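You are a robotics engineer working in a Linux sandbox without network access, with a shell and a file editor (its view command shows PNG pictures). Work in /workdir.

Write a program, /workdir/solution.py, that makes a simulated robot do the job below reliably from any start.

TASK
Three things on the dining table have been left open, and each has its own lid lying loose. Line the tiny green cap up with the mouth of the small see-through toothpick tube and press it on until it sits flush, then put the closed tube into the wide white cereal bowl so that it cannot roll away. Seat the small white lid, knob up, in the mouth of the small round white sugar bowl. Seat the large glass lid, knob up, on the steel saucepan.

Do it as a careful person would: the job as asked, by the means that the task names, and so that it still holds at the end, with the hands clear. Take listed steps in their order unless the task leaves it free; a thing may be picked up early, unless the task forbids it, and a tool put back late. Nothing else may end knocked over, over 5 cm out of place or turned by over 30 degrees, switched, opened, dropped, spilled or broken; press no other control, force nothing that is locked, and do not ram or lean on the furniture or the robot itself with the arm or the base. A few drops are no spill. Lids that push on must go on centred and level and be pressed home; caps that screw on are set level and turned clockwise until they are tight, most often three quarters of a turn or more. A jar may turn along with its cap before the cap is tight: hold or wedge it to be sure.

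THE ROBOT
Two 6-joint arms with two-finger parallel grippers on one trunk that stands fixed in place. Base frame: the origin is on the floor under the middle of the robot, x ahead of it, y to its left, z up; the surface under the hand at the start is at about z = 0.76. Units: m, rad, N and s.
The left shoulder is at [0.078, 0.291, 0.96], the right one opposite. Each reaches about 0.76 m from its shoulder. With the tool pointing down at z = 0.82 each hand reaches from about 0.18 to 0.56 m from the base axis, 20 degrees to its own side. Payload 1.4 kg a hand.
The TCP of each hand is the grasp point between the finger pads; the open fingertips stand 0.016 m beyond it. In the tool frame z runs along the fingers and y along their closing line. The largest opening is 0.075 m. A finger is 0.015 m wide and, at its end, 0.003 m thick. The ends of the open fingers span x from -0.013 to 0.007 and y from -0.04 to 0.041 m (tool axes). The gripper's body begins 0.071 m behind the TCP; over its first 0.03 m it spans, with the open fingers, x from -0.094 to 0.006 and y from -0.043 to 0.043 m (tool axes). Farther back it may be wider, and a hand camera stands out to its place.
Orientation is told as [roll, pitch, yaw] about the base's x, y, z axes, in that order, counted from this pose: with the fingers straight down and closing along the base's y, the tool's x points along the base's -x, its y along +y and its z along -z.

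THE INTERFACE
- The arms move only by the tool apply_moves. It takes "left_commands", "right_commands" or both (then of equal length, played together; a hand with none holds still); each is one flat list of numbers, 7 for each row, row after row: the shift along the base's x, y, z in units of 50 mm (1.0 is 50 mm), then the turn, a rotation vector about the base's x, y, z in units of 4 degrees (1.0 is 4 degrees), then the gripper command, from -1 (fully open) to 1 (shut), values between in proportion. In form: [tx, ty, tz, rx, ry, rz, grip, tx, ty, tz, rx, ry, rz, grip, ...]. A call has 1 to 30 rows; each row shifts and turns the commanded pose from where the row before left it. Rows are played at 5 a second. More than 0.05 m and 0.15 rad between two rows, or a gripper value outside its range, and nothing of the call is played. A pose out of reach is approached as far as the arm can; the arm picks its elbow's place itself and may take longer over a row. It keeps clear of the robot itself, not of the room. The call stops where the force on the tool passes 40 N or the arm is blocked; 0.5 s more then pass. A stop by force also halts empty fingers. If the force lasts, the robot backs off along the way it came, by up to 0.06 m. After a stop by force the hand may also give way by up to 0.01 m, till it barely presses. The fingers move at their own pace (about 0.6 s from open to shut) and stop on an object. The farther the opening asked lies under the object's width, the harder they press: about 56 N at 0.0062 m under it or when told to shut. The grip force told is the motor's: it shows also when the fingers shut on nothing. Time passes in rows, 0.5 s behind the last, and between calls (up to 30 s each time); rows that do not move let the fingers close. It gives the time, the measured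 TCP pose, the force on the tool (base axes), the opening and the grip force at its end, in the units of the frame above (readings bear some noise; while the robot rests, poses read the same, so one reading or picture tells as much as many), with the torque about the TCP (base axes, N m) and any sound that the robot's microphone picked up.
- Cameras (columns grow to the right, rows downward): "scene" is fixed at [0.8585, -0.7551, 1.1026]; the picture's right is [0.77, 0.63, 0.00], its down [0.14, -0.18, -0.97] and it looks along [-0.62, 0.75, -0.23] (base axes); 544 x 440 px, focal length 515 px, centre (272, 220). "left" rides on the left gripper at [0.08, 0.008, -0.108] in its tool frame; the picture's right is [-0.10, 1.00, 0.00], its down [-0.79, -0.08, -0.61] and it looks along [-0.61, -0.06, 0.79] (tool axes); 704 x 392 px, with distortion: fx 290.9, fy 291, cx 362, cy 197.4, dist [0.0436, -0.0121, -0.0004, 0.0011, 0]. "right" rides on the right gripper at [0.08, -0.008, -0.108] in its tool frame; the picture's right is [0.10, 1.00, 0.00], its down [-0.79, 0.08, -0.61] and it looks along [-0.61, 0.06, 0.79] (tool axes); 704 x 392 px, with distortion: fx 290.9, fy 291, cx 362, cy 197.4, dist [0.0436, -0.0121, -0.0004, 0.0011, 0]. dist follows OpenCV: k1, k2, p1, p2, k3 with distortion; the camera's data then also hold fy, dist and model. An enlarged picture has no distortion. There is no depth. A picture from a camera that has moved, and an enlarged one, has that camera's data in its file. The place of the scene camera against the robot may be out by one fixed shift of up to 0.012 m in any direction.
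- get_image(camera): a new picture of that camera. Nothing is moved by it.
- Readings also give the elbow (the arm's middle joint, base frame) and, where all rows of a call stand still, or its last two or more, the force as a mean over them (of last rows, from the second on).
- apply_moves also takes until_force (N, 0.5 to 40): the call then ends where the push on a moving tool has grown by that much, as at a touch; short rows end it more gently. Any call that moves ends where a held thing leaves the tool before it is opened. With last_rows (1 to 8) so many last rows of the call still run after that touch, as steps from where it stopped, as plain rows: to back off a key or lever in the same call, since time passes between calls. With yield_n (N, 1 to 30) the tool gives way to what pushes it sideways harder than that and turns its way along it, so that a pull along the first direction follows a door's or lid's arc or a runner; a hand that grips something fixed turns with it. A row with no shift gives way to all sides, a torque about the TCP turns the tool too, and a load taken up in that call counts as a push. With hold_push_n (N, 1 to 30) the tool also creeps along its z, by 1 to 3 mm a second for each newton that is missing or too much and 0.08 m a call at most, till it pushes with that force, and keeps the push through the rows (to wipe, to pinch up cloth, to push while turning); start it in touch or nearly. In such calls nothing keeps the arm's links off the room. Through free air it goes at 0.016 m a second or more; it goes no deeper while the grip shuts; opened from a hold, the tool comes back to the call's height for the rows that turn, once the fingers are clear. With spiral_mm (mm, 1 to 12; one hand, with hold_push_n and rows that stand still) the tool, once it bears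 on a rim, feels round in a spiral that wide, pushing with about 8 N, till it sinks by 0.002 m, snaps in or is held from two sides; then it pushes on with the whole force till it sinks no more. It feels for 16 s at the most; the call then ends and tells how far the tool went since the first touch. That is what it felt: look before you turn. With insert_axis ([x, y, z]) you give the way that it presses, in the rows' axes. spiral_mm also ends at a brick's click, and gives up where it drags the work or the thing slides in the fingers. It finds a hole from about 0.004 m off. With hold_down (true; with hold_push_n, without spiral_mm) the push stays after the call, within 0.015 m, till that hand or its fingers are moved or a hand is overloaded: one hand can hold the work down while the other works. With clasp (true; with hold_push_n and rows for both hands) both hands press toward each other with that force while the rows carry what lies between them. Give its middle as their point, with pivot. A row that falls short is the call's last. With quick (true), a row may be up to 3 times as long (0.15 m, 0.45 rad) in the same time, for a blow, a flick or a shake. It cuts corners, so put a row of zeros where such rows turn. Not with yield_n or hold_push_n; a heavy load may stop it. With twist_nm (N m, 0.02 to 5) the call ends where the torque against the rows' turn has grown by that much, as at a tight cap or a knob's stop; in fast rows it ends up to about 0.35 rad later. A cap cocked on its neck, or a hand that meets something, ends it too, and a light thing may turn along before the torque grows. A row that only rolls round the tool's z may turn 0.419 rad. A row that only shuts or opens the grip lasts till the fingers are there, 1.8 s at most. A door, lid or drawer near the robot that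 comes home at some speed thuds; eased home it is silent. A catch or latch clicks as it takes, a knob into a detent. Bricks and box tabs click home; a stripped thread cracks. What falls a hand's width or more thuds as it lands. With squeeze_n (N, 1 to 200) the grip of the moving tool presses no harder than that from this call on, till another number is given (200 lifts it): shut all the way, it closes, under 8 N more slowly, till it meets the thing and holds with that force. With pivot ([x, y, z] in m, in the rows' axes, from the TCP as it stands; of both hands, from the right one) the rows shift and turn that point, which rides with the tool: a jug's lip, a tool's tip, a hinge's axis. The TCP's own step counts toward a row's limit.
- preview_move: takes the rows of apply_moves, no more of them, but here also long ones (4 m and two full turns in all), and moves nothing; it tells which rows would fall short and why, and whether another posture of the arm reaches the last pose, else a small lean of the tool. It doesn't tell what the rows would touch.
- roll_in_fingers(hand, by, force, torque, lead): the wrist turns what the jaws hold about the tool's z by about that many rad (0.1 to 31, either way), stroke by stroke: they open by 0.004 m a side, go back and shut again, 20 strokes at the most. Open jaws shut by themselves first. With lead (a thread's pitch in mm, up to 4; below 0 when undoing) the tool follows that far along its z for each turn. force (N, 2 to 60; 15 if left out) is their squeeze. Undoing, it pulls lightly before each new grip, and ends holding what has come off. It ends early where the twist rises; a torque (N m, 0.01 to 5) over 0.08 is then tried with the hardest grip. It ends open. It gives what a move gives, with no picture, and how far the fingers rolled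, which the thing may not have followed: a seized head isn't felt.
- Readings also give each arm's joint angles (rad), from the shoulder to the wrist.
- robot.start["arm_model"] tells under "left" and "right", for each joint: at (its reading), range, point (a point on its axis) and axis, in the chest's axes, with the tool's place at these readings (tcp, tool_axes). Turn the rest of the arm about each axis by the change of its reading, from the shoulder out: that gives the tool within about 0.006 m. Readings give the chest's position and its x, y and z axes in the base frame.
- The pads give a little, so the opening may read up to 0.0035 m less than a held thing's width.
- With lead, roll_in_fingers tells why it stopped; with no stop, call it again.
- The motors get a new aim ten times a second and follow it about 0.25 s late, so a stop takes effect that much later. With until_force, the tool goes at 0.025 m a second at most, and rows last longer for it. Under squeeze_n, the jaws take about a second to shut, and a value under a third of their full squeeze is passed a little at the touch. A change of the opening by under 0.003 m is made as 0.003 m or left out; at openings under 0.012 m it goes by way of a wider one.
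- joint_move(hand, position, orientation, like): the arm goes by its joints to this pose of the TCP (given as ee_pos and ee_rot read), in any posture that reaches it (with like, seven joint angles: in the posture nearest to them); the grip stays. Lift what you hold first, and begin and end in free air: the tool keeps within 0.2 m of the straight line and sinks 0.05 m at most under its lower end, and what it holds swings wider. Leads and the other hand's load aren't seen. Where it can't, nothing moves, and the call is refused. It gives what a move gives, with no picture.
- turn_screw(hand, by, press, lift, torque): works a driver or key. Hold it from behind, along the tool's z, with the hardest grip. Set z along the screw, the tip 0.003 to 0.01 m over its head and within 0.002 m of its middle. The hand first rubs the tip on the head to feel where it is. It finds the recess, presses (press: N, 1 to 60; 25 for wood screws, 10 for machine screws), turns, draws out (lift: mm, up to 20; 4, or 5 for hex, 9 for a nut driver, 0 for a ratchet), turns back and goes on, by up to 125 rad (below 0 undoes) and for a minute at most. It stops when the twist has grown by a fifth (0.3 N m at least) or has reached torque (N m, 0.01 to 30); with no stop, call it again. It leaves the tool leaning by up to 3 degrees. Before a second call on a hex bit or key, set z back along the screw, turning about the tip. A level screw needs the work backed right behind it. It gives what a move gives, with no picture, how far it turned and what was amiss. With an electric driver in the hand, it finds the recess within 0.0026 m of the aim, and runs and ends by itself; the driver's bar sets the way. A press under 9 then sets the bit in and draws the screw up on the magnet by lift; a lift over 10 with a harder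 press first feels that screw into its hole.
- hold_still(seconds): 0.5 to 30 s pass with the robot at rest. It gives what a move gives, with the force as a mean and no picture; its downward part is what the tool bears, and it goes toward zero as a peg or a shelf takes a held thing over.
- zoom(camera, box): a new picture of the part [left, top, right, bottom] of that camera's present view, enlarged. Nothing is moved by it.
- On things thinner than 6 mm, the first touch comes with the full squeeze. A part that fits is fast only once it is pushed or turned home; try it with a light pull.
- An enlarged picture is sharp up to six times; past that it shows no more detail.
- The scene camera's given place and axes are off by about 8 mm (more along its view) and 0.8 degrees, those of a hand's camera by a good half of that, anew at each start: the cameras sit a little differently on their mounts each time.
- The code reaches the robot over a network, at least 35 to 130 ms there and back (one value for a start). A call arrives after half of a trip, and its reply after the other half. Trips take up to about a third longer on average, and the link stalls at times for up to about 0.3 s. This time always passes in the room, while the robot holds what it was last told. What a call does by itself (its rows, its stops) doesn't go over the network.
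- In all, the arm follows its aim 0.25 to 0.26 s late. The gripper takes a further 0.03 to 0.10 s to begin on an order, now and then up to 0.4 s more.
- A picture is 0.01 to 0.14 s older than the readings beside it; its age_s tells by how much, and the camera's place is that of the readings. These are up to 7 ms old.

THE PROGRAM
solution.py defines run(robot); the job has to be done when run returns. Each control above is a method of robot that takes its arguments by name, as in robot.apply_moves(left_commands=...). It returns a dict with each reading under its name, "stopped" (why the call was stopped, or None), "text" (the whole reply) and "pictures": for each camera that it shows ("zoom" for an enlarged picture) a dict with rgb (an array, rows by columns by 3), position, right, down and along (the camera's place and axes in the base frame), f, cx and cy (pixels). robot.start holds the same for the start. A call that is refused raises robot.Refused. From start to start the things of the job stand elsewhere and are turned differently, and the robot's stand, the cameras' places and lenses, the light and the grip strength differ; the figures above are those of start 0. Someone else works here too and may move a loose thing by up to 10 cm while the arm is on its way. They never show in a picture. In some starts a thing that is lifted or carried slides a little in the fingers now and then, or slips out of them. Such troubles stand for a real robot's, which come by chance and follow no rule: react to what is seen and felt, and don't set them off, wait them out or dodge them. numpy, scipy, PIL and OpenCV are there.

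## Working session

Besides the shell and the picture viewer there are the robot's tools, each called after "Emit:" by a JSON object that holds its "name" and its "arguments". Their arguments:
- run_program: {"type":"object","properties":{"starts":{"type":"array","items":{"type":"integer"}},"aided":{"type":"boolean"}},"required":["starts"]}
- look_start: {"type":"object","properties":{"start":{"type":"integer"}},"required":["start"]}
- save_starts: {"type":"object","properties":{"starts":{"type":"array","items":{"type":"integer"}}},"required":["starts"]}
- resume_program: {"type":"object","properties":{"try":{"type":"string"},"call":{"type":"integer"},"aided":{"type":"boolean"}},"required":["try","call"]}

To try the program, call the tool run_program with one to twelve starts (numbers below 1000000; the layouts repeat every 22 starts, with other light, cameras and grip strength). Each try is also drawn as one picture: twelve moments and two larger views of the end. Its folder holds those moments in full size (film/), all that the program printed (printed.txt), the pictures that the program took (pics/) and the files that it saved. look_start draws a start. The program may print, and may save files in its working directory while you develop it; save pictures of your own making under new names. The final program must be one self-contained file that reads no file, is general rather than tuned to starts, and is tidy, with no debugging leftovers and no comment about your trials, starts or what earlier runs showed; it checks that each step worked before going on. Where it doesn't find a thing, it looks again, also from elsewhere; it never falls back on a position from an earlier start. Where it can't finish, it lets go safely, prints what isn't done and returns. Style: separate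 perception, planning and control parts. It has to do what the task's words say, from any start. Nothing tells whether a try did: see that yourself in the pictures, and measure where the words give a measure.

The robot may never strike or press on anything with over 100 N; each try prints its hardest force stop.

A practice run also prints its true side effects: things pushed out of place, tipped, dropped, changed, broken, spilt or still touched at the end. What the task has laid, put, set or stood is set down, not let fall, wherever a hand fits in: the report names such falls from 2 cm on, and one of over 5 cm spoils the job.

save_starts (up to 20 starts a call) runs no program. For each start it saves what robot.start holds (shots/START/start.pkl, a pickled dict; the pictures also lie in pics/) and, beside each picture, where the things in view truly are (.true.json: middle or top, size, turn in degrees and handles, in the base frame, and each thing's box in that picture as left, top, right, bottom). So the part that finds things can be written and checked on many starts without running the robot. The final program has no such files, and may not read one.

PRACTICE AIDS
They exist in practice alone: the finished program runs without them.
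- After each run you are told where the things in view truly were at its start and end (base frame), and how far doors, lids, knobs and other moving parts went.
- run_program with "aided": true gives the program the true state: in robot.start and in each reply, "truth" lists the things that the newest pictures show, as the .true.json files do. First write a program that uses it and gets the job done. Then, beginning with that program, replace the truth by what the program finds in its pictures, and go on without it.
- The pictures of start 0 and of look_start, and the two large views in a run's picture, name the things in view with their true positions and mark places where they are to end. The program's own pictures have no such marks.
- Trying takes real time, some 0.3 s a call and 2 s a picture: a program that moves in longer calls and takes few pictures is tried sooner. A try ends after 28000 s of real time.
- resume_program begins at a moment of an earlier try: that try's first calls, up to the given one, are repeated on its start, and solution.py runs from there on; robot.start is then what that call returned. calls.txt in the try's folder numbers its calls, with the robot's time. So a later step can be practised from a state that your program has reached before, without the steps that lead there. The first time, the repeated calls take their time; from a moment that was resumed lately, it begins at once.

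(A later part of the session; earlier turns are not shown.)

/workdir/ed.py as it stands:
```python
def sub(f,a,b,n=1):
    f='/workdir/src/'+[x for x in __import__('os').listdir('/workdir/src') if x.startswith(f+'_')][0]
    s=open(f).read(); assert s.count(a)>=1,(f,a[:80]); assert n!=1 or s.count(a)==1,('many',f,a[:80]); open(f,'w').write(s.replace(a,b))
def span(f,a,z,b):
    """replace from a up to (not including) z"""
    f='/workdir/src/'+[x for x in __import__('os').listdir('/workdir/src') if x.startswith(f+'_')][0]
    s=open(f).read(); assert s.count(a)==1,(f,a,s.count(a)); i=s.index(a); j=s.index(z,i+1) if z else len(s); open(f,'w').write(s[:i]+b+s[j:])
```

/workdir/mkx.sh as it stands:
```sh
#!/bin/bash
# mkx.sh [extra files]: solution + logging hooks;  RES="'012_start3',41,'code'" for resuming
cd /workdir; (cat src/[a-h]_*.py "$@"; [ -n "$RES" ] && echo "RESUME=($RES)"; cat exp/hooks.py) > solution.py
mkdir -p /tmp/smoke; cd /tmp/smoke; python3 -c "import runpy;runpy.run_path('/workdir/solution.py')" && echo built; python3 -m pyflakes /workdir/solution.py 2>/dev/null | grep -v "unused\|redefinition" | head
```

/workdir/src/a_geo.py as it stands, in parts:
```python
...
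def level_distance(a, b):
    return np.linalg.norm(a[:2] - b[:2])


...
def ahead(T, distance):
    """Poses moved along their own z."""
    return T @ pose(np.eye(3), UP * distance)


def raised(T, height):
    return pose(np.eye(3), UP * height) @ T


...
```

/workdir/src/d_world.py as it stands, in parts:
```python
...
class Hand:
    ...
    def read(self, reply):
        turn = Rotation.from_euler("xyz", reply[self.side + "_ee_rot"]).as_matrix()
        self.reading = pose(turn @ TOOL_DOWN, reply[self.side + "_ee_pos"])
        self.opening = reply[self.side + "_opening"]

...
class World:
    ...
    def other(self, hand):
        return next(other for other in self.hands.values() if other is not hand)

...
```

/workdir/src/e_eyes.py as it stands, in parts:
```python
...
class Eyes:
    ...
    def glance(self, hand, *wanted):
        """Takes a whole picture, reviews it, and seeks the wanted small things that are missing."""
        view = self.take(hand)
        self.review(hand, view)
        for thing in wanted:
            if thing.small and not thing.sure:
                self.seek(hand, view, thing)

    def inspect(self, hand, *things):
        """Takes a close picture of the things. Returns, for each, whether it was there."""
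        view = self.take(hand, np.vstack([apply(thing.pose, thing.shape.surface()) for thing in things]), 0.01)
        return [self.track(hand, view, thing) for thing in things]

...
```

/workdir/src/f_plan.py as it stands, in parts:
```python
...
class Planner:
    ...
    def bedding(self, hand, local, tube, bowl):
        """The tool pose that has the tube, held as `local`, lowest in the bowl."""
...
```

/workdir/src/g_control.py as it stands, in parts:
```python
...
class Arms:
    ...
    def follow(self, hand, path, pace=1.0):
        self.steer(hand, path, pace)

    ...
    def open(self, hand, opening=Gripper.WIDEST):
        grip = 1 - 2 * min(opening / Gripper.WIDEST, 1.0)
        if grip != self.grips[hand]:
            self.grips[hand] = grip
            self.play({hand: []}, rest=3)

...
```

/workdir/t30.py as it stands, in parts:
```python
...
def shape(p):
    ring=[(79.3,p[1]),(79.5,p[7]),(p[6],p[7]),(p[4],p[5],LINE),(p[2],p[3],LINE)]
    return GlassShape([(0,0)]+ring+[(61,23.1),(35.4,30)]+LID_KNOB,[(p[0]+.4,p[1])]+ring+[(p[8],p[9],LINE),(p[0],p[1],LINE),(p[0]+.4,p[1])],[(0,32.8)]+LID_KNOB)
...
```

```bash
cd /workdir && cat src/h_job.py
```

```text
# ---------------------------------------------------------------------------------------------------------------------
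# The job: skills that join perception, planning and control, and the steps made of them
# ---------------------------------------------------------------------------------------------------------------------

class Missing(Trouble):
    """A thing wasn't found from any of the lookouts."""


def need(result, otherwise):
    """Passes on a result, or raises Trouble if there is none."""
    if result is None or result is False:
        raise Trouble(otherwise)
    return result


class Skills:
    """Finding, taking, carrying and setting down things."""

    def __init__(self, robot):
        self.world = World(robot.start)
        self.eyes, self.planner, self.arms = Eyes(robot, self.world), Planner(self.world), Arms(robot, self.world)
        self.hands, self.things = list(self.world.hands.values()), self.world.things

    def free_hands(self):
        return [hand for hand in self.hands if not self.world.held_by(hand)]

    def go(self, hand, goal):
        held = self.world.held_by(hand)
        self.arms.follow(hand, self.planner.route(hand, goal), 0.7 if held else 1.0)
        for thing in held:
            self.world.loosen(thing, 0.2)

    def travel(self, hand, goal):
        """Takes a hand to a tool pose, once the other is out of its way."""
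        other = self.world.other(hand)
        aside = self.planner.out_of_way(other, goal)
        if aside is not None:
            self.go(other, aside)
        self.go(hand, goal)

    def locate(self, *things):
        """Looks from one place after another until all these things are found. Returns whether they were."""
        for thing in things:
            if not thing.sure and thing.last_seen is not None and self.free_hands():
                self.look_at(thing, 0.26, *things)
        for hand, lookout in self.planner.lookouts():
            if all(thing.sure for thing in things):
                break
            if hand in self.free_hands():
                self.arms.open(hand)
                self.travel(hand, lookout)
                self.eyes.glance(hand, *things)
        return all(thing.sure for thing in things)

    def require(self, *things):
        if not self.locate(*things):
            raise Missing("can't find the " + " or the ".join(thing.name for thing in things if not thing.sure))

    def look_at(self, thing, distance, *wanted):
        """Has the nearest free hand look where a thing was last seen. Returns that hand, or None if none can."""
        for hand in sorted(self.free_hands(), key=lambda hand: np.linalg.norm(hand.pose[:3, 3] - thing.last_seen)):
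            viewpoint = self.planner.viewpoint(hand, thing.last_seen, distance, thing.shape.size + 0.02)
            if viewpoint is not None:
                self.arms.open(hand)
                self.travel(hand, viewpoint)
                self.eyes.glance(hand, *wanted)
                return hand

    def catch_up(self):
        """Looks for the things that have left their places, as they may now stand in the way."""
        for thing in self.things.values():
            if thing.strayed:
                self.look_at(thing, 0.3)
                thing.strayed = False

    def confirm(self, hand, *things):
        """Makes sure from close by that the things are where they are believed to be."""
        seen = self.eyes.inspect(hand, *things)
        if not all(seen):
            seen = self.eyes.inspect(hand, *things)
        for thing, there in zip(things, seen):
            if not there and not thing.holder:
                thing.sure = False
        need(all(seen), "the " + things[np.argmin(seen)].name + " isn't where it was")

    def close_in(self, hand, thing, local, near):
        """Brings an open hand from close by round a thing, watching it all the way, and grips it."""
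        grip, width = GRIPS[thing.name], width_of(thing, local)

        def goal():
            return tool_for(thing.pose, local, near)

        def watch():
            if self.eyes.in_sight(hand, thing):
                self.confirm(hand, thing)

        self.arms.open(hand, width + SPREAD)
        for distance in (0.03, 0.012):
            self.arms.follow(hand, [ahead(goal(), -distance)], 0.5)
            watch()
        self.arms.settle(hand, goal(), 1.5 * MM, 3)
        watch()
        self.arms.settle(hand, goal(), 1.2 * MM, 4)
        leeway = grip.leeway * min(1 + 0.5 * self.planner.wariness(near), 2)
        if np.linalg.norm(difference(goal(), hand.pose)[:3]) > leeway:
            raise Trouble(f"the fingers didn't get round the {thing.name}")
        off = apply(inverse(hand.pose) @ thing.pose, UP * grip.station) - apply(local, UP * grip.station)
        self.arms.shut(hand, grip.squeeze)
        if abs(hand.opening - width) > 4 * MM:
            self.arms.open(hand, width + SPREAD)
            self.world.loosen(thing)
            raise Trouble(f"the grip on the {thing.name} missed")
        self.world.place(thing, hand.pose @ shifted(local, off * [1, 0, 1]), np.array([1.5, 0.4, 1.5]) * MM,
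                         np.array([1, 2, 1]) * DEG, hand)

    def pick(self, thing, hands, target=lambda: None, holds=None):
        """Takes a thing up with one of the hands, in such a way that it can be set down at `target`."""
        for _ in range(4):
            self.catch_up()
            self.require(thing)
            grasp = self.planner.grasp(thing, hands, target(), holds)
            if not grasp:
                self.world.lose(thing)
                raise Trouble(f"no way to grip the {thing.name}")
            hand = grasp.hand
            self.arms.open(hand)
            self.travel(hand, raised(ahead(grasp.pose, -0.05), 0.025))
            self.eyes.glance(hand)
            if not all(self.eyes.inspect(hand, thing)):
                thing.sure = False
                self.planner.note_mishap()
                self.eyes.glance(hand, thing)
            elif self.planner.still_good(grasp, thing, thing.pose) and not any(other.strayed for other in self.things.values()):
                break
        else:
            raise Trouble(f"the {thing.name} can't be made out from close by")
        self.close_in(hand, thing, grasp.local, grasp.pose)
        back = 0.02 if thing.small else 0.0
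        off_plate = shifted(hand.pose, [max(PLATE[:, 0].max() + 0.02 + thing.shape.radius - thing.middle[0], 0), 0, 0])
        self.arms.follow(hand, [raised(ahead(off_plate, -back / 2), 0.012), raised(ahead(off_plate, -back), 0.028)], 0.35)
        self.world.jolt(hand)
        self.eyes.inspect(hand, thing)

    def let_go(self, hand, opening, shift, turn):
        """Opens a hand; what it held then stands about there, with these standard errors."""
        self.world.jolt(hand)
        for thing in self.world.held_by(hand):
            self.world.place(thing, thing.pose, shift, turn)
            thing.last_seen = thing.middle
        self.arms.open(hand, opening)

    def lower(self, hand, goal, most=0.015):
        """Lowers a held thing onto what bears it at the tool pose `goal`, or at the `most` that much lower, and takes
        the strain off the arm. Returns whether the thing was borne."""
        def height():
            return hand.pose[2, 3] - goal[2, 3]

        for step in np.arange(9 * MM, -most - MM, -4 * MM):
            if step < height() - 2 * MM or step < 0:
                self.arms.push(hand, [raised(goal, step)])
            borne = step < 0 and height() > step + 4 * MM
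            if borne:
                break
        self.arms.relax(hand, 2 * MM)
        return bool(borne)

    def put_down(self, hand):
        """Sets what a hand holds down on the table."""
        thing = self.world.held_by(hand)[0]
        goal = need(self.planner.resting_place(thing), f"no free place for the {thing.name}")
        self.travel(hand, raised(goal, 0.025))
        self.eyes.glance(hand)
        self.arms.settle(hand, raised(goal, 12 * MM), 2.5 * MM, 3, slack=3 * MM)
        self.lower(hand, goal)
        self.let_go(hand, hand.opening + SPREAD, 3 * MM, 4 * DEG)
        self.arms.follow(hand, [ahead(hand.pose, -0.05)], 0.5)
        thing.sure = False

    def fetch(self, thing, hands, target=lambda: None):
        """Picks a thing up; one that lies so that it can't be gripped for its use is first laid anew."""
        self.require(thing)
        if thing.small and not self.planner.grasp(thing, hands):
            for hand in self.hands:
                if self.world.held_by(hand) and not self.planner.grasp(thing, hands, holds=all_holds(thing)):
                    self.put_down(hand)
            bed = self.planner.better_bed(thing, self.free_hands())
            self.pick(thing, self.free_hands(), lambda: bed, all_holds(thing))
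            self.put_down(thing.holder)
        self.pick(thing, hands, target)

    def park(self):
        for hand in self.free_hands():
            if np.linalg.norm(difference(self.planner.parking(hand), hand.pose)[:3]) > 0.05:
                self.go(hand, self.planner.parking(hand))


class Capping:
    """Puts the cap on the tube, with one in each hand."""

    def __init__(self, skills):
        self.skills, self.world, self.eyes, self.arms, self.planner = skills, skills.world, skills.eyes, skills.arms, skills.planner
        self.tube, self.cap, self.closed = (skills.things[name] for name in ("tube", "cap", "closed tube"))

    def watch(self):
        """Looks at tube and cap from both hands. Returns whether each was seen from the hand that holds the other."""
        return [self.eyes.inspect(own.holder, own, other)[1] for own, other in ((self.tube, self.cap), (self.cap, self.tube))]

    def mouth(self):
        """The tube's mouth, with z along the tube and x across the fingers of the cap's hand, away from its camera."""
        z = self.tube.axis
        x = unit(np.cross(self.cap.holder.pose[:3, 1], z))
        return pose(np.column_stack([x, np.cross(z, x), z]), apply(self.tube.pose, UP * self.tube.shape.height))

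    def offer(self, x, z, tilt=CAP_TILT):
        """The tool pose that has the cap's rim at x, z (mm) from the mouth, with its far side tilted up."""
        place = self.mouth() @ pose(rotation([0, -tilt, 0]), np.array([x, 0, z]) * MM)
        return tool_for(place, self.cap.local, self.cap.holder.pose)

    def rim(self):
        """Where the middle of the cap's rim is (mm) from the mouth."""
        return apply(inverse(self.mouth()), self.cap.pose[:3, 3]) / MM

    def fetch_both(self):
        self.skills.require(self.tube, self.cap)
        hand = self.planner.pair_hands(self.tube, self.cap)
        for thing, own in ((self.cap, self.world.other(hand)), (self.tube, hand)):
            if not thing.holder:
                self.skills.fetch(thing, [own])

    def make_out(self):
        """Gets one hand's load into the other's view, moving the cap from side to side if fingers hide it."""
        hand, across = self.cap.holder, self.tube.holder.pose[:3, 1]
        for shift in (0.01, -0.02, 0.01):
            if any(self.watch()):
                return
            self.arms.follow(hand, [shifted(hand.pose, across * shift)], 0.4)
            for own in self.skills.hands:
                self.world.jolt(own)
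        need(any(self.watch()), "cap and tube can't be made out together")

    def line_up(self):
        """Brings the cap, tilted, just before the mouth."""
        tube, cap, hand = self.tube, self.cap, self.cap.holder
        poses = self.planner.meeting(tube, cap)
        if poses is None:
            self.skills.put_down(hand)
            self.skills.put_down(tube.holder)
            raise Trouble("the hands can't bring cap and tube together as they hold them")
        self.skills.travel(tube.holder, poses[0])
        self.skills.go(hand, poses[1])
        for z in (25, 13):
            self.make_out()
            self.arms.follow(hand, [self.offer(-4.5, z)], 0.4)
        for z in (8, 7, 6, 6, 6):
            seen = self.watch()
            if any(seen) and np.all(np.abs(self.rim() - [-4.5, 0, 6]) < [1.5, 1.2, 3]):
                return
            self.arms.settle(hand, self.offer(-4.5, z), MM, 2)
        need(any(seen), "cap and tube can't be made out together")

    def look_again(self):
        """Where the cap's rim is after a touch, which may have shifted cap and tube in the fingers."""
        for thing in (self.tube, self.cap):
            self.world.loosen(thing, 0.15)
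        self.watch()
        return self.rim()

    def withdraw(self, why):
        self.arms.follow(self.cap.holder, [shifted(self.cap.holder.pose, self.tube.axis * 0.04)], 0.25)
        raise Trouble(why)

    def hook(self):
        """Hooks the cap's low side over the neck, so that its rim rides on the mouth."""
        hand = self.cap.holder
        for _ in range(3):
            self.arms.push(hand, [self.offer(-4.5, -1.5), self.offer(1.5, -2.5)], 0.06)
            if np.all(np.abs(self.look_again() - [-1, 0, -0.5]) < [2.2, 1.8, 2.5]):
                return
            self.arms.follow(hand, [shifted(hand.pose, self.tube.axis * 8 * MM), self.offer(-4.5, 9)], 0.2)
            self.watch()
            self.arms.settle(hand, self.offer(-4.5, 6), MM, 3)
        self.withdraw("the cap won't catch on the neck")

    def slide_on(self):
        """Rights the hooked cap and slides it down the neck. The soft arms take up the excess."""
        hand = self.cap.holder
        stages = ((2, -3, 2 / 3), (2, -4, 1 / 3), (2, -6, 0), (1.5, -17, 0))
        self.arms.push(hand, [self.offer(x, z, tilt * CAP_TILT) for x, z, tilt in stages], 0.15)
        for _ in range(2):
            rim = self.look_again()
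            if self.arms.snapped or np.linalg.norm(rim[:2]) < 6 and rim[2] < -9:
                return
            if np.linalg.norm(rim[:2]) > 4 or rim[2] > -3:
                break
            self.arms.push(hand, [self.offer(0, -17, 0)])
        self.withdraw("the cap didn't go over the neck")

    def press_home(self):
        """Presses the cap until it snaps. The cap's hand keeps the closed tube and looks whether the cap sits flush."""
        tube, cap, closed = self.tube, self.cap, self.closed
        hand, other, local = cap.holder, tube.holder, tube.local
        for forces in ((12, 15, 18, 21), (18,)):
            self.arms.press_together(hand, other, cap.middle, -tube.axis, forces)
            if not self.arms.snapped:
                self.withdraw("the cap won't go home")
            pressing, place = other.pose, ahead(cap.pose, -CAP_HOME)
            self.world.forget(tube)
            self.world.forget(cap)
            self.world.place(closed, place, MM, 2 * DEG, hand)
            self.arms.open(other, other.opening + SPREAD)
            self.arms.follow(other, [ahead(pressing, -0.02), raised(ahead(pressing, -0.06), 0.01)], 0.4)
            gap = self.eyes.cap_gap(hand, closed)
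            if gap is None or gap < 1.2 * MM or len(forces) == 1:
                return
            self.world.place(cap, ahead(closed.pose, CAP_HOME), MM, 2 * DEG, hand)
            self.world.place(tube, ahead(closed.pose, -gap), MM, 2 * DEG, hand)
            self.world.forget(closed)
            self.skills.close_in(other, tube, local, pressing)

    def __call__(self):
        if not self.arms.snapped:
            self.world.forget(self.closed)
            self.fetch_both()
            self.line_up()
            self.hook()
            self.slide_on()
        if self.tube.holder and self.cap.holder:
            self.press_home()


class Job:
    PATIENCE = 8

    def __init__(self, robot):
        self.skills = skills = Skills(robot)
        self.world, self.eyes, self.arms, self.planner, self.things = skills.world, skills.eyes, skills.arms, skills.planner, skills.things

    def survey(self):
        for hand, view in self.eyes.wide.items():
            self.eyes.calibrate(hand, view)
            self.eyes.review(hand, view)
        self.arms.take_charge()
        self.skills.locate(*(thing for thing in self.things.values() if thing.name != "closed tube"))

    def stow_tube(self, tube, bowl):
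        """Caps the tube and lays it in the cereal bowl."""
        skills = self.skills
        Capping(skills)()
        skills.require(tube, bowl)
        if self.in_bowl(tube, bowl):
            return
        nearest = self.planner.nearest_hand(bowl)
        if tube.holder and tube.holder is not nearest and self.planner.bedding(tube.holder, tube.local, tube, bowl) is None:
            skills.put_down(tube.holder)
        if not tube.holder:
            skills.fetch(tube, [nearest])
        hand = tube.holder

        def bedding():
            return need(self.planner.bedding(hand, tube.local, tube, bowl), "the hand can't reach into the cereal bowl")

        planned = bedding()
        skills.travel(hand, raised(planned, 0.075))
        self.eyes.glance(hand)
        self.eyes.inspect(hand, tube)
        skills.confirm(hand, bowl)
        goal = bedding()
        need(bool(np.linalg.norm(difference(goal, planned)[:3]) < 0.04), "the cereal bowl has moved")
        self.arms.follow(hand, [raised(goal, 0.06), raised(goal, 0.03), raised(goal, 0.012)], 0.5)
        self.arms.settle(hand, raised(goal, 10 * MM), 2.5 * MM, 2, slack=3 * MM)
        skills.lower(hand, goal, 3 * MM)
        skills.let_go(hand, 0.036, 8 * MM, 10 * DEG)
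        self.arms.follow(hand, [raised(ahead(hand.pose, -0.008), 0.008), raised(ahead(hand.pose, -0.015), 0.085)], 0.4)
        self.world.lose(tube)
        skills.require(tube)
        need(self.in_bowl(tube, bowl), "the tube isn't in the cereal bowl")

    @staticmethod
    def in_bowl(tube, bowl):
        return bool(tube.sure and not tube.holder and np.linalg.norm((tube.middle - bowl.middle)[:2]) < 0.6 * bowl.shape.radius)

    @staticmethod
    def seated(lid, vessel, leeway=1.0):
        if lid.holder or not lid.sure or not vessel.known:
            return False
        off = lid.pose[:3, 3] - ahead(vessel.pose, SEATS[lid.name])[:3, 3]
        return bool(np.linalg.norm(off[:2]) < 7 * MM * leeway and abs(off[2]) < 0.015
                    and angle_between(lid.axis, vessel.axis) < leeway * (2.3 * MM / lid.shape.radius + 0.4 * DEG))

    def seat_lid(self, lid, vessel):
        """Seats a lid, knob up, on its vessel."""
        skills = self.skills
        skills.require(lid, vessel)
        if self.seated(lid, vessel):
            return

        def seat():
            return along_axis(vessel.pose[:3, 3] + UP * SEATS[lid.name])

        if not lid.holder:
            skills.fetch(lid, skills.free_hands(), seat)
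        hand = lid.holder
        skills.require(vessel)
        way = self.planner.easiest(hand, lid, seat(), lid.local)
        if not np.isfinite(way.merit):
            skills.put_down(hand)
            raise Trouble(f"the {vessel.name} is out of reach with the {lid.name} held so")

        def goal(height):
            return raised(tool_for(seat(), lid.local, way.pose), height)

        skills.travel(hand, goal(0.035))
        self.eyes.glance(hand)
        skills.confirm(hand, lid, vessel)
        need(self.planner.still_good(way, lid, seat()), f"things have moved at the {vessel.name}")
        self.arms.follow(hand, [goal(0.025)], 0.5)
        for height in (0.018, 0.013):
            self.eyes.inspect(hand, lid, vessel)
            self.arms.settle(hand, goal(height), tries=1)
        self.arms.settle(hand, goal(0.013), 1.5 * MM, 3, slack=4 * MM)
        if not skills.lower(hand, goal(0)):
            self.arms.follow(hand, [goal(0.035)], 0.4)
            vessel.sure = False
            raise Trouble(f"nothing bears the {lid.name}")
        skills.let_go(hand, hand.opening + SPREAD, 4 * MM, 4 * DEG)
        self.arms.follow(hand, [raised(ahead(hand.pose, -0.02), 0.003), raised(ahead(hand.pose, -0.05), 0.035)], 0.4)
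        skills.confirm(skills.look_at(lid, 0.2 + lid.shape.radius) or hand, lid)
        need(self.seated(lid, vessel), f"the {lid.name} doesn't sit right")

    def attempt(self, step, *things):
        """Tries a step until it works, and leaves the hands empty. Returns whether it worked."""
        patience = self.PATIENCE
        while patience > 0:
            try:
                step(*things)
                return True
            except Trouble as trouble:
                print(f"Trouble: {trouble}")
                self.planner.note_mishap()
                patience -= 4 if isinstance(trouble, Missing) else 1
        self.empty_hands()
        return False

    def empty_hands(self):
        for hand in self.skills.hands * 3:
            if self.world.held_by(hand):
                with contextlib.suppress(Trouble):
                    self.skills.put_down(hand)

    def look_over(self):
        """Takes the hands clear and has them look at the table once more."""
        self.skills.park()
        for hand in self.skills.hands:
            self.eyes.glance(hand)

    def holds(self, thing, vessel):
        """Whether a finished step still looks right from afar."""
        return self.in_bowl(thing, vessel) if thing.small else self.seated(thing, vessel, 2.0)

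    def run(self):
        things, done = self.things, set()
        steps = [(self.stow_tube, things["closed tube"], things["cereal bowl"]),
                 (self.seat_lid, things["sugar lid"], things["sugar bowl"]),
                 (self.seat_lid, things["glass lid"], things["saucepan"])]
        with contextlib.suppress(Trouble):
            self.survey()
        for _ in range(2):
            for step, thing, vessel in steps:
                if thing not in done and self.attempt(step, thing, vessel):
                    done.add(thing)
            clear = self.attempt(self.look_over)
            done = {thing for _, thing, vessel in steps if thing in done and self.holds(thing, vessel)}
            if len(done) == len(steps):
                break
        missing = ["the cap isn't pressed on"] * (not self.arms.snapped) + ["the hands aren't clear"] * (not clear)
        missing += [f"the {thing.name} isn't in its place at the {vessel.name}" for _, thing, vessel in steps if thing not in done]
        print("Not done: " + "; ".join(missing) if missing else "All done.")


def run(robot):
    Job(robot).run()
```

```bash
cd /workdir && cat > /tmp/e1.py <<'EOF'
exec(open('/workdir/ed.py').read())
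sub('h','''            self.eyes.glance(hand)
            if not all(self.eyes.inspect(hand, thing)):
''','''            self.eyes.glance(hand)
            strays = any(other.strayed for other in self.things.values())
            if not all(self.eyes.inspect(hand, thing)):
''')
sub('h','''thing.pose) and not any(other.strayed for other in self.things.values()):''','''thing.pose) and not strays:''')
sub('h','''        self.arms.follow(hand, [raised(ahead(off_plate, -back / 2), 0.012), raised(ahead(off_plate, -back), 0.028)], 0.35)
''','''        lift = [raised(ahead(off_plate, -back / 2), 0.012), raised(ahead(off_plate, -back), 0.028)]
        self.arms.follow(hand, lift, 0.35)
''')
sub('h','''        self.skills, self.world, self.eyes, self.arms, self.planner = skills, skills.world, skills.eyes, skills.arms, skills.planner
''','''        self.skills, self.world = skills, skills.world
        self.eyes, self.planner, self.arms = skills.eyes, skills.planner, skills.arms
''')
sub('h','''        return [self.eyes.inspect(own.holder, own, other)[1] for own, other in ((self.tube, self.cap), (self.cap, self.tube))]
''','''        pairs = ((self.tube, self.cap), (self.cap, self.tube))
        return [self.eyes.inspect(own.holder, own, other)[1] for own, other in pairs]
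''')
sub('h','''        self.world, self.eyes, self.arms, self.planner, self.things = skills.world, skills.eyes, skills.arms, skills.planner, skills.things
''','''        self.world, self.things = skills.world, skills.things
        self.eyes, self.planner, self.arms = skills.eyes, skills.planner, skills.arms
''')
sub('h','''        if tube.holder and tube.holder is not nearest and self.planner.bedding(tube.holder, tube.local, tube, bowl) is None:
''','''        if tube.holder not in (None, nearest) and self.planner.bedding(tube.holder, tube.local, tube, bowl) is None:
''')
sub('h','''        return bool(tube.sure and not tube.holder and np.linalg.norm((tube.middle - bowl.middle)[:2]) < 0.6 * bowl.shape.radius)
''','''        return tube.sure and not tube.holder and level_distance(tube.middle, bowl.middle) < 0.6 * bowl.shape.radius
''')
sub('h','''        missing += [f"the {thing.name} isn't in its place at the {vessel.name}" for _, thing, vessel in steps if thing not in done]
''','''        missing += [f"the {thing.name} isn't in its place at the {vessel.name}"
                    for _, thing, vessel in steps if thing not in done]
''')
EOF
python3 /tmp/e1.py; grep -n '.\{121,\}' src/[a-h]_*.py; cat src/a_geo.py; grep -n "class Hand" -A14 src/d_world.py
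```

```text
"""Cap the toothpick tube and lay it in the cereal bowl, then lid the sugar bowl and the saucepan.

Parts: geometry, models, perception, planning, control, and the job itself.
"""
import contextlib
import functools
import itertools
import re
from collections import namedtuple

import cv2
import numpy as np
from scipy.spatial import ConvexHull
from scipy.spatial.transform import Rotation

# ---------------------------------------------------------------------------------------------------------------------
# Geometry
# ---------------------------------------------------------------------------------------------------------------------

MM = 0.001
DEG = np.pi / 180
UP = np.array([0.0, 0.0, 1.0])
TOOL_DOWN = np.diag([-1.0, 1.0, -1.0])


def unit(v):
    v = np.asarray(v, float)
    return v / np.maximum(np.linalg.norm(v, axis=-1, keepdims=True), 1e-12)


def angle_between(a, b):
    return np.arccos(np.clip(unit(a) @ unit(b), -1, 1))


def level_distance(a, b):
    return np.linalg.norm(a[:2] - b[:2])


def heading_of(v):
    return np.arctan2(v[1], v[0])


def level_direction(heading):
    return np.array([np.cos(heading), np.sin(heading), 0.0])


def rotation(vector):
    return cv2.Rodrigues(np.array(vector, float))[0]


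def rotvec(matrix):
    return Rotation.from_matrix(matrix).as_rotvec()


def turn_onto(a, b):
    """The shortest rotation that takes direction a to direction b."""
    return rotation(unit(np.cross(a, b)) * angle_between(a, b))


def pose(R, p):
    T = np.eye(4)
    T[:3, :3], T[:3, 3] = R, p
    return T


def inverse(T):
    return pose(T[:3, :3].T, -T[:3, :3].T @ T[:3, 3])


def apply(T, points):
    return np.asarray(points, float) @ T[:3, :3].T + T[:3, 3]


def shifted(T, shift):
    return pose(T[:3, :3], T[:3, 3] + shift)


def ahead(T, distance):
    """Poses moved along their own z."""
    return T @ pose(np.eye(3), UP * distance)


def raised(T, height):
    return pose(np.eye(3), UP * height) @ T


def carried(poses, points):
    """The points as each of the poses places them."""
    return points @ np.swapaxes(poses[..., :3, :3], -1, -2) + poses[..., None, :3, 3]


def turned(T, R, about):
    return pose(R, about - R @ about) @ T


def twist_pose(twist):
    return pose(rotation(twist[3:]), twist[:3])


def pose_twist(T):
    return np.r_[T[:3, 3], rotvec(T[:3, :3])]


def difference(goal, T):
    """Shift and rotation vector, in base axes, that lead from T to goal."""
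    return np.r_[goal[:3, 3] - T[:3, 3], rotvec(goal[:3, :3] @ T[:3, :3].T)]


def advanced(T, step):
    return pose(rotation(step[3:]) @ T[:3, :3], T[:3, 3] + step[:3])


def adjoint(T):
    """Maps a twist in the frame T to the same twist in the outer frame."""
    A = np.zeros((6, 6))
    A[:3, :3] = A[3:, 3:] = T[:3, :3]
    A[:3, 3:] = np.cross(T[:3, 3], T[:3, :3].T).T
    return A


def along_axis(position, axis=UP):
    """A pose at `position` whose z runs along `axis`."""
    z = unit(axis)
    x = unit(np.cross([0, 1, 0] if abs(z[1]) < 0.9 else [1, 0, 0], z))
    return pose(np.column_stack([x, np.cross(z, x), z]), position)


def tool_axes(heading, tilt, spin=0.0):
    """A tool that leans by `tilt` from straight down toward `heading`, turned by `spin` about its fingers."""
    return rotation([0, 0, heading]) @ rotation([0, -tilt, 0]) @ rotation([0, 0, spin]) @ TOOL_DOWN


15:class Hand:
16-    """A hand's readings and what is known of their errors: joint offsets, passing play, and the camera's mount."""
17-
18-    def __init__(self, side, start, index):
19-        self.side, self.sign = side, 1 if side == "left" else -1
20-        self.kinematics = Kinematics(start["arm_model"][side], np.array(start["chest position"]))
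21-        self.offsets, self.play = np.zeros(6), np.zeros(6)
22-        self.offset_index, self.play_index, self.mount_index = (slice(index + k, index + k + 6) for k in (0, 6, 12))
23-        self.read(start)
24-        self.given_mount = inverse(self.reading) @ camera_pose(start["pictures"][side])
25-        self.mount = self.given_mount.copy()
26-
27-    def read(self, reply):
28-        turn = Rotation.from_euler("xyz", reply[self.side + "_ee_rot"]).as_matrix()
29-        self.reading = pose(turn @ TOOL_DOWN, reply[self.side + "_ee_pos"])
```

```bash
cd /workdir && python3 unused.py; cat exp/hooks.py; ./mkx.sh; cat sm; cat lg
```

```text
import pickle, time, os, traceback, copy
np.set_printoptions(precision=4,suppress=True,linewidth=220)
_LOG=open('log.txt','w'); _REC=[]; _ST={'calls':0,'clock':0,'truth':{},'pic':None,'depth':0,'npic':0}; _STATES={}
def log(*a): print(f"[{_ST['calls']:3d} {_ST['clock']:5.1f}]",*a,file=_LOG,flush=True)
TN={'sugar bowl lid':'sugar lid','sugar bowl':'sugar bowl','toothpick tube':'tube','cereal bowl':'cereal bowl','saucepan lid':'glass lid','saucepan':'saucepan'}
def truthd(tr):
    return {('cap' if t['name']=='lid' and t['size'][0]<0.03 else TN.get(t['name'])):t for t in tr}
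def mm(v): return np.round(np.asarray(v)*1000,1)
def deg(v): return np.round(np.degrees(v),1)
class Spy:
    def __init__(s,r):
        s.r=r; s.start=r.start; s.Refused=r.Refused
        if r.start.get('truth'): _ST['truth'].update(truthd(r.start['truth']))
    def __getattr__(s,name):
        f=getattr(s.r,name)
        def g(**k):
            try: r=f(**k)
            except s.Refused as e:
                log('   REFUSED',name,str(e)[:300]); raise
            if _ST['clock']>globals().get('LIMIT',560) or _ST.get('troubles',0)>globals().get('TROUBLES',4): log('DEV LIMIT'); print('dev limit'); raise SystemExit
            _ST['calls']+=1; _ST['clock']=r.get('clock',_ST['clock'])
            if r.get('truth'): _ST['truth'].update(truthd(r['truth']))
            if r.get('pictures') and name in('zoom','get_image'): _ST['pic']=(_ST['calls'],list(r['pictures'])[0]); _ST['npic']+=1
            if name not in('zoom','get_image'):
                ex=[l for l in r['text'].split('\n') if not l.startswith(('left_','right_','clock','chest','truth','left joints allow','right joints allow'))]
                o={a:b for a,b in k.items() if not a.endswith('commands')}
                sides=[a[:-9] for a in k if a.endswith('commands')]
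                log('   mv' if name=='apply_moves' else '   '+name,*[f"{d[0]}{len(k[d+'_commands'])//7} {mm(r[d+'_ee_pos']).round().astype(int)} F{np.round(r.get(d+'_mean force',r[d+'_ft_force']),0).astype(int)} o{r[d+'_opening']*1000:.1f}" for d in sides if d+'_ee_pos' in r],o or '',r.get('stopped') or '',[l[:400] for l in ex if l.strip() and l!=r.get('stopped')] or '')
            return r
        return g
def _state(W):
    return dict(P=W.P.astype(np.float32).copy(),hands={k:dict(offsets=h.offsets.copy(),play=h.play.copy(),mount=h.mount.copy(),reading=h.reading.copy(),opening=h.opening) for k,h in W.hands.items()},
      things={k:(t.holder.side if t.holder else None,None if t.local is None else t.local.copy(),t.sure,t.last_seen) for k,t in W.things.items()})
_fits=[]; _fc=fit_contour
def fit_contour(*a,**k):
    r=_fc(*a,**k)
    if r: _fits.append(r)
    return r
_vi=View.__init__
def _vinit(s,p): _vi(s,p); s.pic=_ST['pic']
View.__init__=_vinit
def _err(thing):
    tr=_ST['truth'].get(thing.name)
    return f" err {mm(thing.middle-np.array(tr['centre'])+([0,0.083,0] if thing.name=='saucepan' else 0))}" if tr else ''
def _wrap(name):
    f=getattr(Eyes,name)
    def g(s,hand,view,thing,*a,**k):
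        arg=thing; thing=getattr(arg,'thing',arg)
        before=_state(s.world); _fits.clear(); p0=thing.pose if thing.known else None; c0=hand.camera; t=time.process_time()
        res=f(s,hand,view,arg,*a,**k); ok=bool(res) or name=='_accept'
        fs=[arg.fit] if name=='_accept' else [res.fit] if name=='propose' and res else sorted(_fits,key=lambda f:-f.quality)
        if name=='track' and not ok and not fs: return res
        d=''
        if ok and p0 is not None and name=='track':
            a0=inverse(c0)@p0; a1=inverse(hand.camera)@thing.pose
            d=f"in {mm(apply(a1,thing.shape.middle)-apply(a0,thing.shape.middle))} {deg(angle_between(a0[:3,2],a1[:3,2]))}"
        if ok and name!='propose': d+=f" at {mm(thing.middle).round().astype(int)}"+(f" ax {np.round(thing.axis,2)}" if thing.small or thing.holder or thing.axis[2]<0.9998 else '')+_err(thing)
        if ok and name=='propose': d+=f" at {mm(apply(res.resting,thing.shape.middle)).round().astype(int)}"
        log(f"#{len(_REC)} {name} {hand.side[0]} {thing.name} {'OK' if ok else 'MISS'} f{view.f[0]:.0f} q{np.round([x.quality for x in fs[:2]],2)} c{fs[0].coverage if fs else 0:.2f} {d}"+(f" {time.process_time()-t:.1f}s" if time.process_time()-t>1 else ''))
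        _REC.append(dict(kind=name,side=hand.side,pic=view.pic,thing=thing.name,ok=ok,before=before,after=_state(s.world),args=(a,k),truth=copy.deepcopy(_ST['truth']),tips={h.side:n for h,n in s.tip_views.items()},
            fit=(inverse(view.pose)@fs[0].pose,fs[0].quality) if fs else None))
        return res
    setattr(Eyes,name,g)
for _n in ('track','_accept','propose'): _wrap(_n)
def _short(a):
    if isinstance(a,Thing): return a.name
    if isinstance(a,Hand): return a.side
    if isinstance(a,Grasp): return f"Grasp({a.hand.side} lean {np.degrees(np.arctan2(-a.local[0,2],-a.local[2,2])):.0f} {_short(a.pose)} m{a.merit:.2f})"
    if isinstance(a,np.ndarray) and a.shape==(4,4): return f"T{mm(a[:3,3]).round().astype(int)}z{np.round(a[:3,2],2)}"
    if isinstance(a,np.ndarray) and a.ndim==1: return str(np.round(a,3))
    if isinstance(a,(list,tuple)) or isinstance(a,np.ndarray): return '['+','.join(_short(x) for x in list(a)[:4])+']'
    if isinstance(a,float): return f'{a:.4f}'
    return '' if callable(a) else str(a)[:40]
def _trace(cls,name,result=False,save=False):
    f=getattr(cls,name)
    def g(s,*a,**k):
        if save: _save(name)
        if not result: log('>>',name,*map(_short,a))
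        t=time.process_time()
        try: r=f(s,*a,**k)
        except Trouble as e:
            if not getattr(e,'logged',0): log('!! TROUBLE in',name,e); e.logged=1; _ST['troubles']=_ST.get('troubles',0)+(4 if isinstance(e,Missing) else 1)
            raise
        if result: log('==',name,*map(_short,a[:2]),'->',_short(r),f'{time.process_time()-t:.1f}s' if time.process_time()-t>1 else '')
        return r
    setattr(cls,name,g)
def _save(tag):
    x=_ST['job']
    _STATES[_ST['calls']]=dict(tag=tag,state=_state(x.world),P=x.world.P.copy(),aims={h.side:T for h,T in x.arms.aims.items()},grips={h.side:g for h,g in x.arms.grips.items()},tips={h.side:n for h,n in x.eyes.tip_views.items()},snapped=x.arms.snapped)
for _c,_ns,_kw in ((Skills,'locate look_at close_in put_down let_go',{}),(Skills,'pick',dict(save=1)),(Capping,'fetch_both line_up hook slide_on press_home',dict(save=1)),(Job,'survey stow_tube seat_lid',dict(save=1)),
    (Capping,'rim',dict(result=1)),(Skills,'lower',dict(result=1)),(Eyes,'cap_gap',dict(result=1)),(Arms,'press_together',dict(result=1)),(Planner,'meeting bedding resting_place viewpoint',dict(result=1))):
    for _n in _ns.split():
        if hasattr(_c,_n): _trace(_c,_n,**_kw)
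_st=Arms.steer
def _steer(s,hand,path,*a,**k): _ST['goal']=(hand,path[-1]); return _st(s,hand,path,*a,**k)
Arms.steer=_steer
_nt=Arms.note
def _note(s,reply):
    _nt(s,reply); g=_ST.pop('goal',None)
    if g:
        e=difference(g[0].pose,g[1])
        if np.linalg.norm(e[:3])<0.03: _LOG.seek(_LOG.tell()-1); print(f" off {mm(e[:3])} {deg(np.linalg.norm(e[3:]))}",file=_LOG,flush=True)
Arms.note=_note
_sd=Job.seated
def _seated(lid,v,*a):
    r=_sd(lid,v,*a)
    if lid.sure and v.known and not lid.holder and np.linalg.norm(lid.middle-v.middle)<0.08: log('== seated',lid.name,r,mm(lid.pose[:3,3]-ahead(v.pose,SEATS[lid.name])[:3,3]),deg(angle_between(lid.axis,v.axis)))
    return r
Job.seated=staticmethod(_seated)
_cg=Eyes.cap_gap
def _capgap(s,hand,th):
    before=_state(s.world); _fits.clear(); r=_cg(s,hand,th); log(f'#{len(_REC)} gapfits',np.round([f.quality for f in _fits],2),[mm((inverse(f.pose)@_fits[0].pose)[2,3]).item() for f in _fits[1:]])
    _REC.append(dict(kind='gap',side=hand.side,pic=_ST['pic'],thing=th.name,ok=True,before=before,after=before,args=((),{}),truth=copy.deepcopy(_ST['truth']),tips={h.side:n for h,n in s.tip_views.items()},fit=None)); return r
Eyes.cap_gap=_capgap
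RESUME=globals().get('RESUME')
_ji=Job.__init__
def _jinit(s,robot):
    if RESUME:
        R=pickle.load(open(f'/workdir/runs/{RESUME[0]}/rec.pkl','rb')); robot.start=R['start']
    _ji(s,robot); _ST['job']=s; _ST['start']=dict(robot.start)
    if RESUME:
        d=R['states'][RESUME[1]]; W=s.world; W.P=d['P']; _ST['calls']=RESUME[1]
        for k,h in W.hands.items():
            for a,b in d['state']['hands'][k].items(): setattr(h,a,b)
            s.arms.aims[h]=d['aims'][k]; s.arms.grips[h]=d['grips'][k]; s.eyes.tip_views[h]=d['tips'][k]
        for k,(hs,l,su,ls) in d['state']['things'].items(): t=W.things[k]; t.holder=W.hands[hs] if hs else None; t.local=l; t.sure=su; t.last_seen=ls
        s.arms.snapped=d['snapped']
        s.survey=lambda: exec(RESUME[2],globals(),dict(job=s,skills=s.skills,things=s.things))
Job.__init__=_jinit
_run=run
def run(robot):
    try: _run(Spy(robot))
    except SystemExit: pass
    except Exception: log(traceback.format_exc()); print(traceback.format_exc()[-700:])
    finally:
        log('END pics',_ST['npic'],'cpu',round(time.process_time()))
        pickle.dump(dict(rec=_REC,start=_ST.get('start'),states=_STATES),open('rec.pkl','wb'))
built
#!/bin/bash
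# sm RUN: one summary line (+troubles) per start
for d in /workdir/runs/$1_*; do b=$(basename $d); echo "$b $(grep -E 'END' $d/log.txt | cut -c1-40) hooks:$(grep -c '>> hook' $d/log.txt)/$(grep -c 'rim' $d/log.txt) gap:$(grep cap_gap $d/log.txt | sed 's/.*-> //' | tr -d '\n')"; /workdir/lg $b "TROUBLE|Trace|Error|LIMIT|seated.*False|REFUSED" 130 | head -${2:-6}; done
#!/bin/bash
# lg run [grep pattern] [width] [from call] [to call]: condensed log
d=$(ls -d /workdir/runs/*$1 2>/dev/null | tail -1); [ -z "$d" ] && d=$(ls -d /workdir/runs/*$1* | tail -1)
sed -e "s/\[\"[a-z]* joints allow[^\"]*\"\]//" -e 's/  */ /g' -e 's/\[ /[/g' -e 's/-0\. /0 /g' -e 's/\.\([] ]\)/\1/g' $d/log.txt | awk -v a=${4:-0} -v b=${5:-9999} '{n=substr($1,2)+0} n>=a&&n<=b' | grep -E "${2:-.}" | cut -c1-${3:-200}
```

Emit:
{"name": "run_program", "arguments": {"starts": [100,101,102,103,104,105,106,107]}}

```text
start 100: the program ran to its end; ended at 311 s after 160 calls; force stops 0; side effects: none; picture: runs/023_start100/film.png
truly, at the start (base frame, m): sugar bowl lid middle [0.457, -0.342, 0.778], turned -39.0 degrees; sugar bowl middle [0.659, -0.267, 0.792], turned 82.0 degrees; toothpick tube middle [0.475, -0.101, 0.77], turned 90.0 degrees; cereal bowl middle [0.596, -0.091, 0.794], turned -179.0 degrees; saucepan lid middle [0.323, 0.184, 0.789], turned -147.0 degrees; saucepan middle [0.58, 0.213, 0.809], turned 90.0 degrees; lid middle [0.45, -0.01, 0.769], turned 90.0 degrees
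truly, at the end (base frame, m): sugar bowl lid middle [0.661, -0.266, 0.836], turned 14.0 degrees; sugar bowl middle [0.66, -0.267, 0.792], turned 82.0 degrees; toothpick tube middle [0.597, -0.091, 0.779], turned 55.0 degrees; cereal bowl middle [0.596, -0.091, 0.794], turned -179.0 degrees; saucepan lid middle [0.58, 0.129, 0.875], turned -87.0 degrees; saucepan middle [0.58, 0.213, 0.809], turned 90.0 degrees; lid middle [0.581, -0.079, 0.779], turned 55.0 degrees
All done.

start 101: the program ran to its end; ended at 319 s after 182 calls; force stops 0; side effects: none; picture: runs/023_start101/film.png
truly, at the start (base frame, m): sugar bowl lid middle [0.393, -0.291, 0.778], turned 173.0 degrees; sugar bowl middle [0.556, -0.285, 0.792], turned 123.0 degrees; toothpick tube middle [0.425, -0.101, 0.77], turned 90.0 degrees; cereal bowl middle [0.53, -0.11, 0.794], turned 90.0 degrees; saucepan lid middle [0.252, 0.089, 0.789], turned -175.0 degrees; saucepan middle [0.53, 0.213, 0.809], turned 90.0 degrees; lid middle [0.4, -0.01, 0.769], turned 90.0 degrees
truly, at the end (base frame, m): sugar bowl lid middle [0.556, -0.285, 0.836], turned -129.0 degrees; sugar bowl middle [0.556, -0.285, 0.792], turned 123.0 degrees; toothpick tube middle [0.529, -0.108, 0.779], turned 53.0 degrees; cereal bowl middle [0.53, -0.11, 0.794], turned 90.0 degrees; saucepan lid middle [0.531, 0.131, 0.875], turned -115.0 degrees; saucepan middle [0.53, 0.213, 0.809], turned 90.0 degrees; lid middle [0.513, -0.096, 0.779], turned 54.0 degrees
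Trouble: the glass lid slipped out of the fingers
All done.

start 102: the program ran to its end; ended at 380 s after 183 calls; force stops 0; side effects: none; picture: runs/023_start102/film.png
truly, at the start (base frame, m): sugar bowl lid middle [0.38, -0.231, 0.778], turned 86.0 degrees; sugar bowl middle [0.599, -0.179, 0.792], turned -21.0 degrees; toothpick tube middle [0.475, 0.049, 0.77], turned 90.0 degrees; cereal bowl middle [0.604, 0.074, 0.794], turned 81.0 degrees; saucepan lid middle [0.311, 0.326, 0.789], turned 119.0 degrees; saucepan middle [0.58, 0.363, 0.809], turned 90.0 degrees; lid middle [0.45, 0.14, 0.769], turned 90.0 degrees
truly, at the end (base frame, m): sugar bowl lid middle [0.6, -0.178, 0.836], turned 19.0 degrees; sugar bowl middle [0.599, -0.179, 0.792], turned -21.0 degrees; toothpick tube middle [0.612, 0.068, 0.793], turned 83.0 degrees; cereal bowl middle [0.604, 0.074, 0.794], turned 81.0 degrees; saucepan lid middle [0.58, 0.28, 0.875], turned 177.0 degrees; saucepan middle [0.58, 0.363, 0.809], turned 90.0 degrees; lid middle [0.612, 0.068, 0.813], turned 88.0 degrees
Trouble: the glass lid isn't where it was
All done.

start 103: the program ran to its end; ended at 325 s after 187 calls; force stops 0; side effects: none; picture: runs/023_start103/film.png
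truly, at the start (base frame, m): sugar bowl lid middle [0.417, -0.257, 0.778], turned 104.0 degrees; sugar bowl middle [0.634, -0.269, 0.792], turned 91.0 degrees; toothpick tube middle [0.475, -0.101, 0.77], turned 90.0 degrees; cereal bowl middle [0.602, -0.116, 0.794], turned -88.0 degrees; saucepan lid middle [0.313, 0.22, 0.789], turned -114.0 degrees; saucepan middle [0.58, 0.213, 0.809], turned 90.0 degrees; lid middle [0.45, -0.01, 0.769], turned 90.0 degrees
truly, at the end (base frame, m): sugar bowl lid middle [0.634, -0.268, 0.836], turned 58.0 degrees; sugar bowl middle [0.634, -0.269, 0.792], turned 91.0 degrees; toothpick tube middle [0.601, -0.116, 0.779], turned 54.0 degrees; cereal bowl middle [0.602, -0.116, 0.794], turned -88.0 degrees; saucepan lid middle [0.581, 0.129, 0.876], turned -46.0 degrees; saucepan middle [0.58, 0.213, 0.809], turned 90.0 degrees; lid middle [0.584, -0.104, 0.779], turned 54.0 degrees
Trouble: the sugar lid slipped out of the fingers
All done.

start 104: the program ran to its end; ended at 409 s after 210 calls; force stops 0; side effects: none; picture: runs/023_start104/film.png
truly, at the start (base frame, m): sugar bowl lid middle [0.501, -0.225, 0.778], turned 19.0 degrees; sugar bowl middle [0.612, -0.063, 0.792], turned 166.0 degrees; toothpick tube middle [0.525, 0.099, 0.77], turned 90.0 degrees; cereal bowl middle [0.63, 0.09, 0.794], turned 90.0 degrees; saucepan lid middle [0.37, 0.26, 0.789], turned -81.0 degrees; saucepan middle [0.63, 0.413, 0.809], turned 90.0 degrees; lid middle [0.5, 0.19, 0.769], turned 90.0 degrees
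truly, at the end (base frame, m): sugar bowl lid middle [0.614, -0.063, 0.836], turned 20.0 degrees; sugar bowl middle [0.613, -0.063, 0.792], turned 166.0 degrees; toothpick tube middle [0.64, 0.09, 0.793], turned 116.0 degrees; cereal bowl middle [0.63, 0.09, 0.794], turned 90.0 degrees; saucepan lid middle [0.631, 0.33, 0.876], turned -13.0 degrees; saucepan middle [0.63, 0.413, 0.809], turned 90.0 degrees; lid middle [0.6, -0.655, 0.997], turned 90.0 degrees; lid middle [0.64, 0.09, 0.813], turned 115.0 degrees; orange flask middle [0.6, -0.655, 0.884], turned 90.0 degrees
Trouble: the sugar lid isn't where it was
Trouble: the sugar lid doesn't sit right
All done.

start 105: the program ran to its end; ended at 350 s after 175 calls; force stops 0; side effects: none; picture: runs/023_start105/film.png
truly, at the start (base frame, m): sugar bowl lid middle [0.419, -0.182, 0.778], turned -77.0 degrees; sugar bowl middle [0.528, -0.304, 0.792], turned 19.0 degrees; toothpick tube middle [0.475, -0.001, 0.77], turned 90.0 degrees; cereal bowl middle [0.58, -0.01, 0.794], turned 90.0 degrees; saucepan lid middle [0.317, 0.33, 0.789], turned 124.0 degrees; saucepan middle [0.58, 0.313, 0.809], turned 90.0 degrees; lid middle [0.45, 0.09, 0.769], turned 90.0 degrees
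truly, at the end (base frame, m): sugar bowl lid middle [0.529, -0.304, 0.836], turned -112.0 degrees; sugar bowl middle [0.528, -0.304, 0.792], turned 19.0 degrees; toothpick tube middle [0.579, -0.01, 0.779], turned 88.0 degrees; cereal bowl middle [0.58, -0.01, 0.794], turned 90.0 degrees; saucepan lid middle [0.581, 0.229, 0.876], turned 48.0 degrees; saucepan middle [0.58, 0.313, 0.809], turned 90.0 degrees
Trouble: the sugar lid isn't where it was
All done.

start 106: the program ran to its end; ended at 350 s after 161 calls; force stops 0; side effects: none; picture: runs/023_start106/film.png
truly, at the start (base frame, m): sugar bowl lid middle [0.55, -0.236, 0.778], turned -21.0 degrees; sugar bowl middle [0.667, -0.161, 0.792], turned -3.0 degrees; toothpick tube middle [0.575, -0.001, 0.77], turned 90.0 degrees; cereal bowl middle [0.68, -0.01, 0.794], turned 90.0 degrees; saucepan lid middle [0.387, 0.295, 0.789], turned 77.0 degrees; saucepan middle [0.68, 0.313, 0.809], turned 90.0 degrees; lid middle [0.55, 0.09, 0.769], turned 90.0 degrees
truly, at the end (base frame, m): sugar bowl lid middle [0.671, -0.16, 0.836], turned -44.0 degrees; sugar bowl middle [0.67, -0.16, 0.792], turned -2.0 degrees; toothpick tube middle [0.682, -0.009, 0.779], turned 60.0 degrees; cereal bowl middle [0.68, -0.01, 0.794], turned 90.0 degrees; saucepan lid middle [0.682, 0.23, 0.875], turned 17.0 degrees; saucepan middle [0.682, 0.313, 0.809], turned 90.0 degrees
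All done.

start 107: the program ran to its end; ended at 428 s after 234 calls; force stops 0; side effects: none; picture: runs/023_start107/film.png
truly, at the start (base frame, m): sugar bowl lid middle [0.52, -0.26, 0.778], turned 90.0 degrees; sugar bowl middle [0.535, -0.146, 0.792], turned 12.0 degrees; toothpick tube middle [0.575, -0.051, 0.77], turned 90.0 degrees; cereal bowl middle [0.68, -0.06, 0.794], turned 90.0 degrees; saucepan lid middle [0.434, 0.293, 0.789], turned -79.0 degrees; saucepan middle [0.68, 0.263, 0.809], turned 90.0 degrees; lid middle [0.55, 0.04, 0.769], turned 90.0 degrees
truly, at the end (base frame, m): sugar bowl lid middle [0.536, -0.145, 0.836], turned 61.0 degrees; sugar bowl middle [0.535, -0.145, 0.792], turned 12.0 degrees; toothpick tube middle [0.678, -0.061, 0.779], turned 60.0 degrees; cereal bowl middle [0.68, -0.06, 0.794], turned 90.0 degrees; saucepan lid middle [0.682, 0.179, 0.875], turned -131.0 degrees; saucepan middle [0.681, 0.262, 0.809], turned 91.0 degrees
Trouble: the sugar lid doesn't sit right
Trouble: the sugar lid doesn't sit right
All done.
```

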